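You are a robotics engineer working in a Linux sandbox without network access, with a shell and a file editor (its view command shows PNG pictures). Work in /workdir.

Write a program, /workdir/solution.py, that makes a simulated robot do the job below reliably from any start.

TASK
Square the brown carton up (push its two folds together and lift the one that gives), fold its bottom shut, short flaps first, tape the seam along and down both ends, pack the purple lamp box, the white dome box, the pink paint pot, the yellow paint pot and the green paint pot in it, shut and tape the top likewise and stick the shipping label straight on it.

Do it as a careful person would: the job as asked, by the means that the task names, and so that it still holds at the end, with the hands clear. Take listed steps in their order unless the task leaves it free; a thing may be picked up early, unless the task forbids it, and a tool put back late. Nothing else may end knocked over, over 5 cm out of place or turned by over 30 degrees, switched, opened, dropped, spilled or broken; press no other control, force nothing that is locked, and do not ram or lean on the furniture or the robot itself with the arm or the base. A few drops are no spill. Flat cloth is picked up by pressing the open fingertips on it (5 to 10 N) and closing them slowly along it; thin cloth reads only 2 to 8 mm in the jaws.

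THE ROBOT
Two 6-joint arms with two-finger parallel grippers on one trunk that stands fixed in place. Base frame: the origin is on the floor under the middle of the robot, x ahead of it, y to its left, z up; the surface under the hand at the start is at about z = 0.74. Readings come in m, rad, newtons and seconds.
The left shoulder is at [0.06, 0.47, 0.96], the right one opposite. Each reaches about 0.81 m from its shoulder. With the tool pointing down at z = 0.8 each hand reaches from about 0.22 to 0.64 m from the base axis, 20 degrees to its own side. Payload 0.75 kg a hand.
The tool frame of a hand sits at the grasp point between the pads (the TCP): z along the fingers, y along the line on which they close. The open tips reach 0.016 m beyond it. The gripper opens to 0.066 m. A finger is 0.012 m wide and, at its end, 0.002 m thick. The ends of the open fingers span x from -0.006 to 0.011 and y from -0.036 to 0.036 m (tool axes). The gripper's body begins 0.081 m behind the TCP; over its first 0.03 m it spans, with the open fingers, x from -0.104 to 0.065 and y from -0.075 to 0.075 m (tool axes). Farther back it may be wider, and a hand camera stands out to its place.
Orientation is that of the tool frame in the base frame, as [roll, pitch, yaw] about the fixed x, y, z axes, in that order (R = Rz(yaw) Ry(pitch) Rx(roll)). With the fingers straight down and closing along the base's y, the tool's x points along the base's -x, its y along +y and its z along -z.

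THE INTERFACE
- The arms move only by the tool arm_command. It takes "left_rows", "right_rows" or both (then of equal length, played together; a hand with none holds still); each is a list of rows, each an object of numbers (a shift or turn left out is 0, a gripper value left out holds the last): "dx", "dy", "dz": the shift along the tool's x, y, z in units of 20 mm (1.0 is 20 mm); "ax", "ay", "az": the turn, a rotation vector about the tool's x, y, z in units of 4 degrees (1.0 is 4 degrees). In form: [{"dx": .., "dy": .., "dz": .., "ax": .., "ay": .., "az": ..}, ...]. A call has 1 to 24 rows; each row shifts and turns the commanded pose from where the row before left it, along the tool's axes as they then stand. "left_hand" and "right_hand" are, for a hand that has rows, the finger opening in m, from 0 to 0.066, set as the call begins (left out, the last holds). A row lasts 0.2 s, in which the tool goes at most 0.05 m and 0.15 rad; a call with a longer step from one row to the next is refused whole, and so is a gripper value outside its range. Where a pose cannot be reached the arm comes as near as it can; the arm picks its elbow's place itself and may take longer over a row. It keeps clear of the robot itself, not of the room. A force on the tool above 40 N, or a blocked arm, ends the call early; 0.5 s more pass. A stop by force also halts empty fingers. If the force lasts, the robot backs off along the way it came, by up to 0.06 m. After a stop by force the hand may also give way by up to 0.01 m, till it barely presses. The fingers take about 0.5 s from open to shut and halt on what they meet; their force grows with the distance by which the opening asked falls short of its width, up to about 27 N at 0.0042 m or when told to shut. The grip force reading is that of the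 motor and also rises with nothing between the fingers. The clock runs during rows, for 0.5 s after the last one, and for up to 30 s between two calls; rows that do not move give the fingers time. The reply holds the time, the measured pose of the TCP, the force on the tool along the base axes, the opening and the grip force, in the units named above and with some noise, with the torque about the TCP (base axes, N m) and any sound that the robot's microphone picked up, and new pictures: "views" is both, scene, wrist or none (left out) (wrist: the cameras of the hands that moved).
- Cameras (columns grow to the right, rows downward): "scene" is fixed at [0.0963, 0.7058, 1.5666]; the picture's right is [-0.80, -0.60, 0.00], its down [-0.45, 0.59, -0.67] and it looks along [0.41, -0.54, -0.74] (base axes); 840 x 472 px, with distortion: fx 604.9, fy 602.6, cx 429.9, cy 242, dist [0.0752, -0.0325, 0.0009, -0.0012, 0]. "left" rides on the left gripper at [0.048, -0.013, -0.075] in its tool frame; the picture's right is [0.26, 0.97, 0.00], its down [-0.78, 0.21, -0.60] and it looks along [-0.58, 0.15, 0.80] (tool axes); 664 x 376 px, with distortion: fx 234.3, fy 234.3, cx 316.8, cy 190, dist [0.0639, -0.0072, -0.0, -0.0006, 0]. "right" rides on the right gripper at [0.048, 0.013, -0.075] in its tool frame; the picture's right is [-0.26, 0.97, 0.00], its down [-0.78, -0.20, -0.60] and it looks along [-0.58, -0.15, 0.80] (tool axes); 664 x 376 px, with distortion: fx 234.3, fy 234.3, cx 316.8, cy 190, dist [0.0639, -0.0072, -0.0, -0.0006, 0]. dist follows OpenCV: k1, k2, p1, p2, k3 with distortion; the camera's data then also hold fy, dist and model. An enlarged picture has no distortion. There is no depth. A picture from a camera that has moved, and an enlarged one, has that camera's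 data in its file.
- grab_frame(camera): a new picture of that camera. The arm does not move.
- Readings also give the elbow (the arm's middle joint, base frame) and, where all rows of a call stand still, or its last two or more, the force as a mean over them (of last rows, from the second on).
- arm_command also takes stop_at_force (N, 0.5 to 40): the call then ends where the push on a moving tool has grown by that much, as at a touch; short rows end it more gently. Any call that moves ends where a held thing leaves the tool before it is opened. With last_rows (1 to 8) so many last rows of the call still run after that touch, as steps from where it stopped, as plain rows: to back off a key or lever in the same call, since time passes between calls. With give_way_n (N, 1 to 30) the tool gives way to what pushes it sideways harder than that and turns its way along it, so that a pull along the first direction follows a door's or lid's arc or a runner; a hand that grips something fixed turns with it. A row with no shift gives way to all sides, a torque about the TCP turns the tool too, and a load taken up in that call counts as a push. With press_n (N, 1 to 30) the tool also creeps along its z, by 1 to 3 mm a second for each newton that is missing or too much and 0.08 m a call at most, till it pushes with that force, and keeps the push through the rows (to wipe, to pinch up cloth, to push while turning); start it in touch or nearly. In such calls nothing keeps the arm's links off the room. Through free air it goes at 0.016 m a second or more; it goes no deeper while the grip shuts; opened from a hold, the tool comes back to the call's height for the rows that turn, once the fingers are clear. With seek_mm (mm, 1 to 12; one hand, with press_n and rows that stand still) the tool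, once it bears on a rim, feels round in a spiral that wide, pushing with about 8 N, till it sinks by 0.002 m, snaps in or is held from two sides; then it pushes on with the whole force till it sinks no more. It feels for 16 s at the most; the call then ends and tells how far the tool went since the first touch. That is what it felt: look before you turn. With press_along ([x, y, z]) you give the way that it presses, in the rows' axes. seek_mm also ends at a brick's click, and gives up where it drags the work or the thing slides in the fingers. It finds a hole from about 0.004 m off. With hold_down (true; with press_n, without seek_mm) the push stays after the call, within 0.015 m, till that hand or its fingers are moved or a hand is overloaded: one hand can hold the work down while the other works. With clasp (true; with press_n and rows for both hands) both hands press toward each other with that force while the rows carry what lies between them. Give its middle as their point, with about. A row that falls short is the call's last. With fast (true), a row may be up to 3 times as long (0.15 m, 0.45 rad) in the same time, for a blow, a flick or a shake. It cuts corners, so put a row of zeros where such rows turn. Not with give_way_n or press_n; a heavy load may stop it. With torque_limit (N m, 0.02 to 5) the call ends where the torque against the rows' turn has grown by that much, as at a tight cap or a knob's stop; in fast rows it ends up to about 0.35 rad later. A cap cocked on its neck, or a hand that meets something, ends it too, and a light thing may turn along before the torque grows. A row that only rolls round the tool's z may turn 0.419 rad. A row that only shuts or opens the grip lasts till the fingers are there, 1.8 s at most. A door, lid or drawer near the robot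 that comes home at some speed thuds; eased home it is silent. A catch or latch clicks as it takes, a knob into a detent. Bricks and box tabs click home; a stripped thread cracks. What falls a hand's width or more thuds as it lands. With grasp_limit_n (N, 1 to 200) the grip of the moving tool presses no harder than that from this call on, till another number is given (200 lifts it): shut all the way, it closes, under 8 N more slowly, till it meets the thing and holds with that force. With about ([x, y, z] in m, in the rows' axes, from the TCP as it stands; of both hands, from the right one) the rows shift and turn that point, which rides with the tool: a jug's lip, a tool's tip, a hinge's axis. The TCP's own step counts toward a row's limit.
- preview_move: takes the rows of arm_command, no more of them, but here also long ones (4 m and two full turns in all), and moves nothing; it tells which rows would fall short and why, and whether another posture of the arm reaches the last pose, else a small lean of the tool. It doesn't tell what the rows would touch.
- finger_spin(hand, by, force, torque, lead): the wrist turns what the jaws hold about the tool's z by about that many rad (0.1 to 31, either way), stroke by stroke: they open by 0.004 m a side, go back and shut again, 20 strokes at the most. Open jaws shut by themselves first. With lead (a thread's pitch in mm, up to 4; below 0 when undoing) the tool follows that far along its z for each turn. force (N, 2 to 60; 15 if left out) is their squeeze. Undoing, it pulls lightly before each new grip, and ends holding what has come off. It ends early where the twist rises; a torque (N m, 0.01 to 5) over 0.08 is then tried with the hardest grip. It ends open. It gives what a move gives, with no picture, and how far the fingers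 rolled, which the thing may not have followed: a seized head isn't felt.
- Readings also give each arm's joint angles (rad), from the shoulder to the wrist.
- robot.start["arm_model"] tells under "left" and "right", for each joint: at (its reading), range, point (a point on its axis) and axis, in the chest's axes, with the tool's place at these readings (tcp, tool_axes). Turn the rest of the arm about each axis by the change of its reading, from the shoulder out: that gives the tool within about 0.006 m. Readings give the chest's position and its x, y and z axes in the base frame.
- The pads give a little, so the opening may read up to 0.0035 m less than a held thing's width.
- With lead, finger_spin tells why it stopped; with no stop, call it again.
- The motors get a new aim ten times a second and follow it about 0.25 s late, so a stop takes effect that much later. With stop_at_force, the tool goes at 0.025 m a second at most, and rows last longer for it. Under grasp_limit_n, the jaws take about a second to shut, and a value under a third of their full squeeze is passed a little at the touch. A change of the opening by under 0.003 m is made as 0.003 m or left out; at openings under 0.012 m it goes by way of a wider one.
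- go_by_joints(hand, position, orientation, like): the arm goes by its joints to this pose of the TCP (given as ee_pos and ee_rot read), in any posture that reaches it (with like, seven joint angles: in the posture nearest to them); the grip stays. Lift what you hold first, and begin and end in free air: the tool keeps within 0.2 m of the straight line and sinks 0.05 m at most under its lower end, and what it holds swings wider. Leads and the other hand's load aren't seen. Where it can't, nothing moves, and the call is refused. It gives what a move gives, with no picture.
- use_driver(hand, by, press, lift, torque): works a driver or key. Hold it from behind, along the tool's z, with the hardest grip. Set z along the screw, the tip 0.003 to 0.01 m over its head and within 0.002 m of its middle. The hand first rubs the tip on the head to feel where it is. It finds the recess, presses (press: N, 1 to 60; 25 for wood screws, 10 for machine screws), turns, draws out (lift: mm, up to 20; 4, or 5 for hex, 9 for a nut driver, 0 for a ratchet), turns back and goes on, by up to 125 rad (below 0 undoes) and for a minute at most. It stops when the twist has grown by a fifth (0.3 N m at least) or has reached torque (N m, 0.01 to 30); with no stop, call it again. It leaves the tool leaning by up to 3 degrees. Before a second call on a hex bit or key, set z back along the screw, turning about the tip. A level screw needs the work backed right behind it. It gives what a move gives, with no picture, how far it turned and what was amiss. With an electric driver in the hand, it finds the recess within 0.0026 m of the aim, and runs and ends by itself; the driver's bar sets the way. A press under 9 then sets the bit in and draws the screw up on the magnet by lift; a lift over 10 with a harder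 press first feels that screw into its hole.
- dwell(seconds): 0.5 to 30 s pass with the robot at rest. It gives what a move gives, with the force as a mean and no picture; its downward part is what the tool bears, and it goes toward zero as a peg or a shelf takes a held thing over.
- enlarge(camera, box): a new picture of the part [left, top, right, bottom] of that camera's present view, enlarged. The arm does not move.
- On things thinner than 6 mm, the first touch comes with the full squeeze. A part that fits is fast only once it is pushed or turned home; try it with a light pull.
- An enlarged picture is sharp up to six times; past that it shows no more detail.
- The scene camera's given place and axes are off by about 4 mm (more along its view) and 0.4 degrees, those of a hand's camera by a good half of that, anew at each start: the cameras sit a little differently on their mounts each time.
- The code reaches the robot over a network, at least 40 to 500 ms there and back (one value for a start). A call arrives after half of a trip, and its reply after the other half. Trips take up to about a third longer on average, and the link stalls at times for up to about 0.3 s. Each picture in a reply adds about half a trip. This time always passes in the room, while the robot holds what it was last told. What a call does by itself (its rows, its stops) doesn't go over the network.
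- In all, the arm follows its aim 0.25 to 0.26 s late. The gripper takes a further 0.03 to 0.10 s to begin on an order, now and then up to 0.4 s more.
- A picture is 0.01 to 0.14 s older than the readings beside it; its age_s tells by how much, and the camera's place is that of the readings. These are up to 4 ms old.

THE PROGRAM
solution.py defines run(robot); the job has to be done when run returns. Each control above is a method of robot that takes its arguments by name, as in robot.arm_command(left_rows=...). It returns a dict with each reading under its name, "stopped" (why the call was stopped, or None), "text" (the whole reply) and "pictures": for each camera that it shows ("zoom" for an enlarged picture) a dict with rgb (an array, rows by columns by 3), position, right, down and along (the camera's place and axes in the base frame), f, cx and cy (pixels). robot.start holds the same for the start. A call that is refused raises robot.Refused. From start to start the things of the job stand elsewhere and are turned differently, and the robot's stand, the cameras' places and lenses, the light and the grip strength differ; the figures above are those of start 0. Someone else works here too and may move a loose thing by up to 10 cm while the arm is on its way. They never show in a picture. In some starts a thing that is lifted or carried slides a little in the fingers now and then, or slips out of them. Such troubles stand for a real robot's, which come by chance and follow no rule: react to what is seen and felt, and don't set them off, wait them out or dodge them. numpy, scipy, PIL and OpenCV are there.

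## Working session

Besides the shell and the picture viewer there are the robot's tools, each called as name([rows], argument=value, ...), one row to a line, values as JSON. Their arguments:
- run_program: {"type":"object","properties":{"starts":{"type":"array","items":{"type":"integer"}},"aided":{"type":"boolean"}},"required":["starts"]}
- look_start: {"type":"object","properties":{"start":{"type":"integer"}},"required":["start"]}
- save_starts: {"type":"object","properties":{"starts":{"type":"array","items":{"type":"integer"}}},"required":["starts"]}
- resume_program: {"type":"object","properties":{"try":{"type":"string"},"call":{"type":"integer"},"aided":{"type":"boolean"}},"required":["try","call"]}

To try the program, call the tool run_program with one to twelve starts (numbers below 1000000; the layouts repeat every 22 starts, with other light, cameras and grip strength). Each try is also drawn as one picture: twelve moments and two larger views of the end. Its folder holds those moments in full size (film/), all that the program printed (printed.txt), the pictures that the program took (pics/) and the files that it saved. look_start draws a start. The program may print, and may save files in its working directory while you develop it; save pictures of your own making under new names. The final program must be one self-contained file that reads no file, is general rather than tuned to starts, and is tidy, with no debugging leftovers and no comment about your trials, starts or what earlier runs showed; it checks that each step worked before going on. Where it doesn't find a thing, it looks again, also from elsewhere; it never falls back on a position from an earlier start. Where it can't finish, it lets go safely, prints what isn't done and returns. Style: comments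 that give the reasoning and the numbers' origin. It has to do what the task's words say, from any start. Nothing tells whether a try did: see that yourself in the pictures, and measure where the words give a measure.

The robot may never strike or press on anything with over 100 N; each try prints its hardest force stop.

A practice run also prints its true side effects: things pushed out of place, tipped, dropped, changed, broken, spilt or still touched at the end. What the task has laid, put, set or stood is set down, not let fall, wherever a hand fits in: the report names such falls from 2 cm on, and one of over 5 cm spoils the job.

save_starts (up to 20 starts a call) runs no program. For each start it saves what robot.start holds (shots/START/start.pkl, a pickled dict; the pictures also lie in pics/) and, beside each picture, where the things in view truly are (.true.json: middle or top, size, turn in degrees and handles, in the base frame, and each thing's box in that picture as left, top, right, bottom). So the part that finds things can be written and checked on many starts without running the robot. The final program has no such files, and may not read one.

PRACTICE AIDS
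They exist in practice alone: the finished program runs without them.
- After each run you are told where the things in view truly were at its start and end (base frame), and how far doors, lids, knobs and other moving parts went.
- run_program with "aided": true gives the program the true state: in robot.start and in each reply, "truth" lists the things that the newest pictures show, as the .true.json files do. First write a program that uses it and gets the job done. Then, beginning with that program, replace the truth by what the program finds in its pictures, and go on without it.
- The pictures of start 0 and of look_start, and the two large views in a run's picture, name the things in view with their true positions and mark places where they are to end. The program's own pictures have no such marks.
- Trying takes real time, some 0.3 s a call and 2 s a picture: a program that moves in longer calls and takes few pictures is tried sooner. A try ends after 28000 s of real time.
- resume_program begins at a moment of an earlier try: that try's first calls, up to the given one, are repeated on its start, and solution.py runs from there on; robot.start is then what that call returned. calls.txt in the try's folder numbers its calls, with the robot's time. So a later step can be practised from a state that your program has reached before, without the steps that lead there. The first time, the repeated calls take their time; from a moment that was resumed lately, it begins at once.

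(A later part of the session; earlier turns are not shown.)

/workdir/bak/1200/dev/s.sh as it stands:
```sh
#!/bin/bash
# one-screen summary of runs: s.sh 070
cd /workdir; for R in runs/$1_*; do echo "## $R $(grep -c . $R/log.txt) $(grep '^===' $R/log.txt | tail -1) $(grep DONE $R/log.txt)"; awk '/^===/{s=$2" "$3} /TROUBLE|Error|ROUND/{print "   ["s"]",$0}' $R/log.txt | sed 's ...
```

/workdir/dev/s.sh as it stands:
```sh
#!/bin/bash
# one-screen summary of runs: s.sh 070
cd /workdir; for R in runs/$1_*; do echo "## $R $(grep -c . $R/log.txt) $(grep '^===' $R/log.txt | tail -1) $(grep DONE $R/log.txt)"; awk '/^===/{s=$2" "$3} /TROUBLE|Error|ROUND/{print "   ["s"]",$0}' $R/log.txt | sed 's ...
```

run_program(starts=[11,0,2,14], aided=true)

```text
start 11: the program ran to its end; ended at 880 s after 310 calls; force stops 0; side effects: parcel lamp was dropped, not set down; purple lamp box was let fall 20 cm into its place; picture: runs/076_start11/film.png
truly, at the start (base frame, m): brown carton middle [0.48, 0.085, 0.742], turned -90.0 degrees; purple lamp box middle [0.445, -0.481, 0.756], turned 147.0 degrees; brown carton inside top [0.435, 0.085, 0.828], turned -90.0 degrees; white dome box middle [0.313, -0.424, 0.76], turned 169.0 degrees; pink paint pot middle [0.404, 0.252, 0.76], turned 4.0 degrees; yellow paint pot middle [0.43, 0.347, 0.76], turned -136.0 degrees; green paint pot middle [0.457, 0.494, 0.76], turned -67.0 degrees; shipping label middle [0.555, 0.34, 0.815], turned -90.0 degrees; brown carton back bottom flap middle [0.386, -0.085, 0.752], turned to 0.0 degrees (shut 90.0, open 0.0); brown carton left bottom flap middle [0.39, 0.12, 0.749], turned to 0.0 degrees (shut 90.0, open 0.0); label feeder middle [0.581, 0.34, 0.777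], turned -90.0 degrees; brown carton right bottom flap middle [0.39, -0.12, 0.745], turned to -0.0 degrees (shut 90.0, open 0.0); brown carton left wall middle [0.48, 0.12, 0.749], turned to 2.0 degrees (shut 90.0, open 0.0); brown carton front bottom flap middle [0.386, 0.085, 0.742], turned to 0.0 degrees (shut 90.0, open 0.0); brown carton back wall middle [0.48, -0.085, 0.752], turned to 178.0 degrees (shut 90.0, open 0.0); brown carton right wall middle [0.48, -0.12, 0.745], turned to 2.0 degrees (shut 90.0, open 0.0)
truly, at the end (base frame, m): brown carton middle [0.441, 0.067, 0.792], turned -42.0 degrees; purple lamp box middle [0.665, -0.238, 0.756], turned 151.0 degrees; brown carton inside top [0.383, 0.002, 0.748], turned -42.0 degrees; white dome box middle [0.313, -0.424, 0.76], turned 169.0 degrees; pink paint pot middle [0.332, 0.304, 0.76], turned 6.0 degrees; yellow paint pot middle [0.43, 0.347, 0.76], turned -136.0 degrees; green paint pot middle [0.457, 0.494, 0.76], turned -67.0 degrees; shipping label middle [0.555, 0.34, 0.815], turned -90.0 degrees; label feeder middle [0.581, 0.34, 0.777], turned -90.0 degrees; brown carton left top flap middle [0.297, 0.08, 0.882], turned to 4.5 degrees (shut 90.0, open 0.0); brown carton front top flap middle [0.461, 0.089, 0.874], turned to -43.3 degrees (shut 90.0, open 0.0); brown carton left wall middle [0.294, 0.082, 0.792], turned to 88.5 degrees (shut 90.0, open 0.0)
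truly, parts that move: brown carton back bottom flap turns from 90 (shut) to 0 (open) degrees: 0 at the start, -2.4 to 90.4 on the way, 90 at the end; brown carton left bottom flap turns from 90 (shut) to 0 (open) degrees: 0 at the start, 0 to 152.5 on the way, 91.3 at the end; brown carton right bottom flap turns from 90 (shut) to 0 (open) degrees: -0 at the start, -0 to 152.2 on the way, 89.8 at the end; brown carton left wall turns from 90 (shut) to 0 (open) degrees: 2 at the start, 2 to 94 on the way, 88.5 at the end; brown carton front bottom flap turns from 90 (shut) to 0 (open) degrees: 0 at the start, 0 to 90.4 on the way, 90 at the end; brown carton back wall turns from 90 (shut) to 0 (open) degrees: 178 at the start, 45 to 178 on the way, 91.5 at the end; brown carton right wall turns from 90 (shut) to 0 (open) degrees: 2 at the start, 2 to 135 on the way, 88.5 at the end; brown carton left top flap turns from 90 (shut) to 0 (open) degrees: 0 at the start, 0 to 19.7 on the way, 4.5 at the end
/workdir/dev/dv.py:124: RuntimeWarning: Mean of empty slice.
  a,b=np.array(a),np.array(b); R=Rotation.align_vectors(b-b.mean(0),a-a.mean(0))[0].as_matrix()
  ret = ret.dtype.type(ret / rcount)
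Trouble: the tape does not take.
Trouble: the right arm would not go by its joints (it found no way there; nothing moved).
Trouble: neither hand can move the lamp.
Trouble: neither hand can move the lamp.
EXC dv.Trouble: neither hand can move the lamp

start 0: the program ran to its end; ended at 378 s after 121 calls; force stops 0; side effects: none; picture: runs/076_start0/film.png
truly, at the start (base frame, m): brown carton middle [0.455, 0.058, 0.742], turned -84.0 degrees; purple lamp box middle [0.366, -0.296, 0.756], turned -73.0 degrees; brown carton inside top [0.41, 0.053, 0.828], turned -84.0 degrees; white dome box middle [0.5, -0.526, 0.76], turned 24.0 degrees; pink paint pot middle [0.328, 0.239, 0.76], turned -178.0 degrees; yellow paint pot middle [0.508, 0.505, 0.76], turned -12.0 degrees; green paint pot middle [0.382, 0.375, 0.76], turned -149.0 degrees; shipping label middle [0.489, 0.288, 0.815], turned -83.0 degrees; brown carton back bottom flap middle [0.379, -0.121, 0.752], turned to 0.0 degrees (shut 90.0, open 0.0); brown carton back wall middle [0.472, -0.111, 0.752], turned to 178.0 degrees (shut 90.0, open 0.0); brown carton front bottom flap middle [0.361, 0.048, 0.742], turned to 0.0 degrees (shut 90.0, open 0.0); brown carton left bottom flap middle [0.362, 0.083, 0.749], turned to 0.0 degrees (shut 90.0, open 0.0); brown carton left wall middle [0.451, 0.093, 0.749], turned to 2.0 degrees (shut 90.0, open 0.0); brown carton back top flap middle [0.566, -0.102, 0.752], turned to 0.0 degrees (shut 90.0, open 0.0); brown carton front top flap middle [0.548, 0.067, 0.742], turned to 0.0 degrees (shut 90.0, open 0.0); label feeder middle [0.515, 0.291, 0.777], turned -83.0 degrees
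truly, at the end (base frame, m): brown carton middle [0.32, -0.064, 0.876], turned -45.0 degrees; purple lamp box middle [0.352, -0.365, 0.756], turned -61.0 degrees; brown carton inside top [0.381, -0.002, 0.921], turned -45.0 degrees; white dome box middle [0.5, -0.526, 0.76], turned 24.0 degrees; pink paint pot middle [0.342, 0.485, 0.76], turned -129.0 degrees; yellow paint pot middle [0.508, 0.505, 0.76], turned -12.0 degrees; green paint pot middle [0.382, 0.375, 0.76], turned -149.0 degrees; shipping label middle [0.489, 0.288, 0.815], turned -83.0 degrees; brown carton front bottom flap middle [0.319, -0.065, 0.97], turned to -1.4 degrees (shut 90.0, open 0.0); brown carton right bottom flap middle [0.439, -0.058, 0.923], turned to 90.2 degrees (shut 90.0, open 0.0); brown carton right wall middle [0.47, -0.089, 0.876], turned to 88.4 degrees (shut 90.0, open 0.0); red tape gun middle [0.601, -0.36, 0.769], turned 13.0 degrees
truly, parts that move: brown carton back bottom flap turns from 90 (shut) to 0 (open) degrees: 0 at the start, -2.4 to 2.2 on the way, -1.4 at the end; brown carton back wall turns from 90 (shut) to 0 (open) degrees: 178 at the start, 45 to 178 on the way, 91.6 at the end; brown carton front bottom flap turns from 90 (shut) to 0 (open) degrees: 0 at the start, -1.5 to 0.1 on the way, -1.4 at the end; brown carton left bottom flap turns from 90 (shut) to 0 (open) degrees: 0 at the start, 0 to 154.2 on the way, 94.1 at the end; brown carton left wall turns from 90 (shut) to 0 (open) degrees: 2 at the start, 2 to 94 on the way, 88.4 at the end; brown carton back top flap turns from 90 (shut) to 0 (open) degrees: 0 at the start, -0.1 to 0 on the way, -0.1 at the end; brown carton front top flap turns from 90 (shut) to 0 (open) degrees: 0 at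 the start, 0 to 0.4 on the way, 0.4 at the end; brown carton left top flap turns from 90 (shut) to 0 (open) degrees: 0 at the start, 0 to 0 on the way, -0 at the end
Trouble: the carton is not as it should be.
Trouble: the carton is not as it should be.
Trouble: the carton is not as it should be.
EXC dv.Trouble: the carton is not as it should be

start 2: the program ran to its end; ended at 264 s after 114 calls; force stops 0; side effects: parcel green on the floor; parcel green was dropped, not set down; picture: runs/076_start2/film.png
truly, at the start (base frame, m): brown carton middle [0.37, 0.013, 0.742], turned -81.0 degrees; purple lamp box middle [0.306, -0.344, 0.756], turned -106.0 degrees; brown carton inside top [0.325, 0.006, 0.828], turned -81.0 degrees; white dome box middle [0.304, -0.583, 0.76], turned -85.0 degrees; pink paint pot middle [0.445, 0.306, 0.76], turned 92.0 degrees; yellow paint pot middle [0.284, 0.485, 0.76], turned -89.0 degrees; green paint pot middle [0.377, 0.206, 0.76], turned -167.0 degrees; shipping label middle [0.587, 0.2, 0.815], turned -65.0 degrees; brown carton left wall middle [0.364, 0.048, 0.749], turned to 2.0 degrees (shut 90.0, open 0.0); brown carton left top flap middle [0.453, 0.062, 0.749], turned to 0.0 degrees (shut 90.0, open 0.0); brown carton back bottom flap middle [0.304, -0.17, 0.752], turned to 0.0 degrees (shut 90.0, open 0.0); brown carton back wall middle [0.397, -0.155, 0.752], turned to 178.0 degrees (shut 90.0, open 0.0); brown carton left bottom flap middle [0.275, 0.033, 0.749], turned to 0.0 degrees (shut 90.0, open 0.0); brown carton front top flap middle [0.462, 0.028, 0.742], turned to 0.0 degrees (shut 90.0, open 0.0); brown carton front bottom flap middle [0.277, -0.002, 0.742], turned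 to 0.0 degrees (shut 90.0, open 0.0); brown carton back top flap middle [0.489, -0.139, 0.752], turned to 0.0 degrees (shut 90.0, open 0.0)
truly, at the end (base frame, m): brown carton middle [0.37, 0.014, 0.742], turned -81.0 degrees; purple lamp box middle [0.289, -0.381, 0.756], turned -91.0 degrees; brown carton inside top [0.326, 0.007, 0.828], turned -81.0 degrees; white dome box middle [0.304, -0.583, 0.76], turned -85.0 degrees; pink paint pot middle [0.443, 0.334, 0.76], turned 101.0 degrees; yellow paint pot middle [0.284, 0.485, 0.76], turned -89.0 degrees; shipping label middle [0.587, 0.2, 0.815], turned -65.0 degrees; red tape gun middle [0.517, -0.338, 0.769], turned 4.0 degrees; brown carton right wall middle [0.401, -0.189, 0.745], turned to 2.0 degrees (shut 90.0, open 0.0); brown carton back bottom flap middle [0.303, -0.169, 0.752], turned to 0.0 degrees (shut 90.0, open 0.0); brown carton back wall middle [0.396, -0.154, 0.752], turned to 178.0 degrees (shut 90.0, open 0.0); brown carton right top flap middle [0.49, -0.175, 0.745], turned to -0.0 degrees (shut 90.0, open 0.0)
truly, parts that move: brown carton left wall turns from 90 (shut) to 0 (open) degrees: 2 at the start, 2 to 2 on the way, 2 at the end; brown carton left top flap turns from 90 (shut) to 0 (open) degrees: 0 at the start, 0 to 0 on the way, 0 at the end; brown carton back bottom flap turns from 90 (shut) to 0 (open) degrees: 0 at the start, 0 to 0 on the way, 0 at the end; brown carton back wall turns from 90 (shut) to 0 (open) degrees: 178 at the start, 178 to 178 on the way, 178 at the end; brown carton left bottom flap turns from 90 (shut) to 0 (open) degrees: 0 at the start, 0 to 0 on the way, 0 at the end; brown carton front top flap turns from 90 (shut) to 0 (open) degrees: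 0 at the start, 0 to 0 on the way, 0 at the end; brown carton front bottom flap turns from 90 (shut) to 0 (open) degrees: 0 at the start, 0 to 0 on the way, 0 at the end; brown carton back top flap turns from 90 (shut) to 0 (open) degrees: 0 at the start, 0 to 0 on the way, 0 at the end
Trouble: the green was not found.
Trouble: the green was not found.
Trouble: the green was not found.
EXC dv.Trouble: the green was not found

start 14: the program ran to its end; ended at 781 s after 306 calls; force stops 0; side effects: none; picture: runs/076_start14/film.png
truly, at the start (base frame, m): brown carton middle [0.461, -0.016, 0.742], turned -74.0 degrees; purple lamp box middle [0.374, -0.372, 0.756], turned 80.0 degrees; brown carton inside top [0.419, -0.029, 0.828], turned -74.0 degrees; white dome box middle [0.411, -0.52, 0.76], turned -127.0 degrees; pink paint pot middle [0.545, 0.371, 0.76], turned 33.0 degrees; yellow paint pot middle [0.477, 0.191, 0.76], turned -132.0 degrees; green paint pot middle [0.487, 0.466, 0.76], turned 47.0 degrees; shipping label middle [0.595, 0.208, 0.815], turned -90.0 degrees; brown carton left bottom flap middle [0.365, -0.007, 0.749], turned to 0.0 degrees (shut 90.0, open 0.0); brown carton left wall middle [0.451, 0.018, 0.749], turned to 2.0 degrees (shut 90.0, open 0.0); brown carton front bottom flap middle [0.371, -0.042, 0.742], turned to 0.0 degrees (shut 90.0, open 0.0); brown carton back bottom flap middle [0.419, -0.205, 0.752], turned to 0.0 degrees (shut 90.0, open 0.0); brown carton left top flap middle [0.538, 0.043, 0.749], turned to 0.0 degrees (shut 90.0, open 0.0); brown carton front top flap middle [0.551, 0.01, 0.742], turned to 0.0 degrees (shut 90.0, open 0.0); label feeder middle [0.621, 0.208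, 0.777], turned -90.0 degrees; brown carton back wall middle [0.509, -0.179, 0.752], turned to 178.0 degrees (shut 90.0, open 0.0)
truly, at the end (base frame, m): brown carton middle [0.464, 0.068, 0.792], turned -40.0 degrees; purple lamp box middle [0.461, 0.0, 0.763], turned 50.0 degrees; brown carton inside top [0.408, 0.002, 0.748], turned -40.0 degrees; white dome box middle [0.434, 0.056, 0.766], turned -128.0 degrees; pink paint pot middle [0.545, 0.371, 0.76], turned 33.0 degrees; yellow paint pot middle [0.45, 0.305, 0.76], turned -119.0 degrees; green paint pot middle [0.487, 0.466, 0.76], turned 47.0 degrees; shipping label middle [0.595, 0.208, 0.815], turned -90.0 degrees; brown carton left top flap middle [0.319, 0.077, 0.882], turned to 2.2 degrees (shut 90.0, open 0.0); brown carton back top flap middle [0.339, -0.09, 0.876], turned to -39.7 degrees (shut 90.0, open 0.0); brown carton front top flap middle [0.483, 0.091, 0.874], turned to -43.2 degrees (shut 90.0, open 0.0); brown carton left wall middle [0.317, 0.078, 0.792], turned to 87.7 degrees (shut 90.0, open 0.0)
truly, parts that move: brown carton left bottom flap turns from 90 (shut) to 0 (open) degrees: 0 at the start, 0 to 153.1 on the way, 89.9 at the end; brown carton left wall turns from 90 (shut) to 0 (open) degrees: 2 at the start, 2 to 94 on the way, 87.7 at the end; brown carton front bottom flap turns from 90 (shut) to 0 (open) degrees: 0 at the start, -1.8 to 90.4 on the way, 90.2 at the end; brown carton back bottom flap turns from 90 (shut) to 0 (open) degrees: 0 at the start, -2.1 to 90.4 on the way, 90 at the end; brown carton left top flap turns from 90 (shut) to 0 (open) degrees: 0 at the start, 0 to 17.7 on the way, 2.2 at the end; brown carton front top flap turns from 90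 (shut) to 0 (open) degrees: 0 at the start, -74.9 to 1.2 on the way, -43.2 at the end; brown carton back wall turns from 90 (shut) to 0 (open) degrees: 178 at the start, 45 to 178 on the way, 92.3 at the end; brown carton right bottom flap turns from 90 (shut) to 0 (open) degrees: -0 at the start, -0 to 152.7 on the way, 89.9 at the end
Trouble: a move was stopped (stopped in row 5 (right hand): the held thing left the tool; the commanded pose is now the measured one).
Trouble: the carton is not as it should be.
Trouble: the carton is not as it should be.
Trouble: the carton is not as it should be.
EXC dv.Trouble: the carton is not as it should be
```

```bash
cd /workdir && dev/s.sh 076
```

```text
## runs/076_start0 141 === 3 fold_long_flaps n 115 clock 354.2 
   [1 stand_up]    ROUND pink 92 moved [ 6. -2.  0.] true [ 6.  0. -0.]
   [2 fold_short_flaps]    ROUND pink 107 moved [ 6. -2.  0.] true [ 6.  0. -0.]
   [2 fold_short_flaps]    ROUND gun 107 moved None true [-3. -2.  0.]
   [3 fold_long_flaps] TROUBLE 119 the carton is not as it should be look_round:230 see_carton:188
   [3 fold_long_flaps] TROUBLE 120 the carton is not as it should be look_round:230 see_carton:188
   [3 fold_long_flaps] TROUBLE 121 the carton is not as it should be look_round:230 see_carton:188
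## runs/076_start11 387 === 8 pack lamp n 280 clock 826.6 
   [1 stand_up]    ROUND pink 80 moved [ 6. -2.  0.] true [ 5. -2.  0.]
   [2 fold_short_flaps]    ROUND pink 94 moved None true [ 5. -2.  0.]
   [2 fold_short_flaps]    ROUND yellow 94 moved None true [-2. -0.  0.]
   [3 fold_long_flaps]    ROUND pink 107 moved [ 7. -1.  0.] true [ 5. -2.  0.]
   [3 fold_long_flaps]    ROUND yellow 107 moved None true [-2. -0.  0.]
   [4 tape]    ROUND pink 124 moved [6. 0. 0.] true [ 5. -2.  0.]
   [4 tape] TROUBLE 150 the tape does not take tape:147 lay_strip:123 start_strip:95
   [4 tape]    ROUND pink 174 moved [8. 1. 0.] true [ 5. -2.  0.]
## runs/076_start14 378 === 10 pack pink n 302 clock 767.1 
   [0 square]    ROUND lamp 28 moved None true [-0. -1.  0.]
   [0 square] TROUBLE 38 a move was stopped (stopped in row 5 (right hand): the held thing left the tool; the commanded pose is now the measured one) square:205 clear:104
   [0 square]    ROUND lamp 44 moved None true [-5.  4.  0.]
   [2 fold_short_flaps]    ROUND yellow 123 moved None true [ 2. -0. -0.]
   [3 fold_long_flaps]    ROUND yellow 136 moved None true [ 2. -0. -0.]
   [10 pack] TROUBLE 304 the carton is not as it should be look_round:230 see_carton:188
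   [10 pack] TROUBLE 305 the carton is not as it should be look_round:230 see_carton:188
   [10 pack] TROUBLE 306 the carton is not as it should be look_round:230 see_carton:188
## runs/076_start2 114 === 0 square n 25 clock 68.5 
   [0 square]    ROUND yellow 28 moved None true [2. 2. 0.]
   [0 square] TROUBLE 64 the green was not found square:205 clear:104 carry:60 see_thing:220 search:212
   [0 square]    ROUND yellow 67 moved None true [2. 2. 0.]
   [0 square]    ROUND green 67 moved None true [-56. 439. 310.]
   [0 square] TROUBLE 96 the green was not found square:205 clear:104 carry:54 see_thing:220 search:212
   [0 square]    ROUND yellow 99 moved None true [2. 2. 0.]
   [0 square]    ROUND green 99 moved None true [  -7.  679. -740.]
   [0 square] TROUBLE 114 the green was not found square:205 clear:104 carry:54 see_thing:220 search:212
```

```bash
cd /workdir; ls; ls src dev; wc -l src/*.py dev/*.py
```

```text
bak
dev
pics
runs
shots
solution.py
src
st
start0
v
dev:
__pycache__
an1.py
an2.py
an3.py
an4.py
dry.py
dv.py
e_flaps.py
e_gun.py
e_stand.py
ed.py
give.py
l.sh
last.sh
lay.py
lib0.py
mklay.py
mont.py
mot.py
s.sh
see.py
sim.py
station.py
station2.py
sv.py
t1.py
t_all.py
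t_fr.py
t_gun.py
t_gun2.py
t_pack.py
t_see.py
t_sil.py
t_sq.py
t_ws.py

src:
a_core.py
b_rig.py
c_carton.py
d_calib.py
e_plan.py
f_see.py
g_cell.py
h_carry.py
i_square.py
j_turn.py
k_flaps.py
l_tape.py
m_label.py
p_job.py
   264 src/a_core.py
   228 src/b_rig.py
   129 src/c_carton.py
   148 src/d_calib.py
   206 src/e_plan.py
   192 src/f_see.py
   252 src/g_cell.py
   114 src/h_carry.py
   217 src/i_square.py
   172 src/j_turn.py
    75 src/k_flaps.py
   154 src/l_tape.py
    71 src/m_label.py
    47 src/p_job.py
    57 dev/an1.py
    46 dev/an2.py
    12 dev/an3.py
    20 dev/an4.py
    14 dev/dry.py
   195 dev/dv.py
    49 dev/e_flaps.py
    25 dev/e_gun.py
    32 dev/e_stand.py
     4 dev/ed.py
    17 dev/give.py
    29 dev/lay.py
    68 dev/lib0.py
    17 dev/mklay.py
    12 dev/mont.py
    94 dev/mot.py
     8 dev/see.py
    45 dev/sim.py
    83 dev/station.py
    27 dev/station2.py
    17 dev/sv.py
     9 dev/t1.py
    14 dev/t_all.py
    22 dev/t_fr.py
    21 dev/t_gun.py
    18 dev/t_gun2.py
    21 dev/t_pack.py
    11 dev/t_see.py
    17 dev/t_sil.py
    13 dev/t_sq.py
    13 dev/t_ws.py
  3299 total
```

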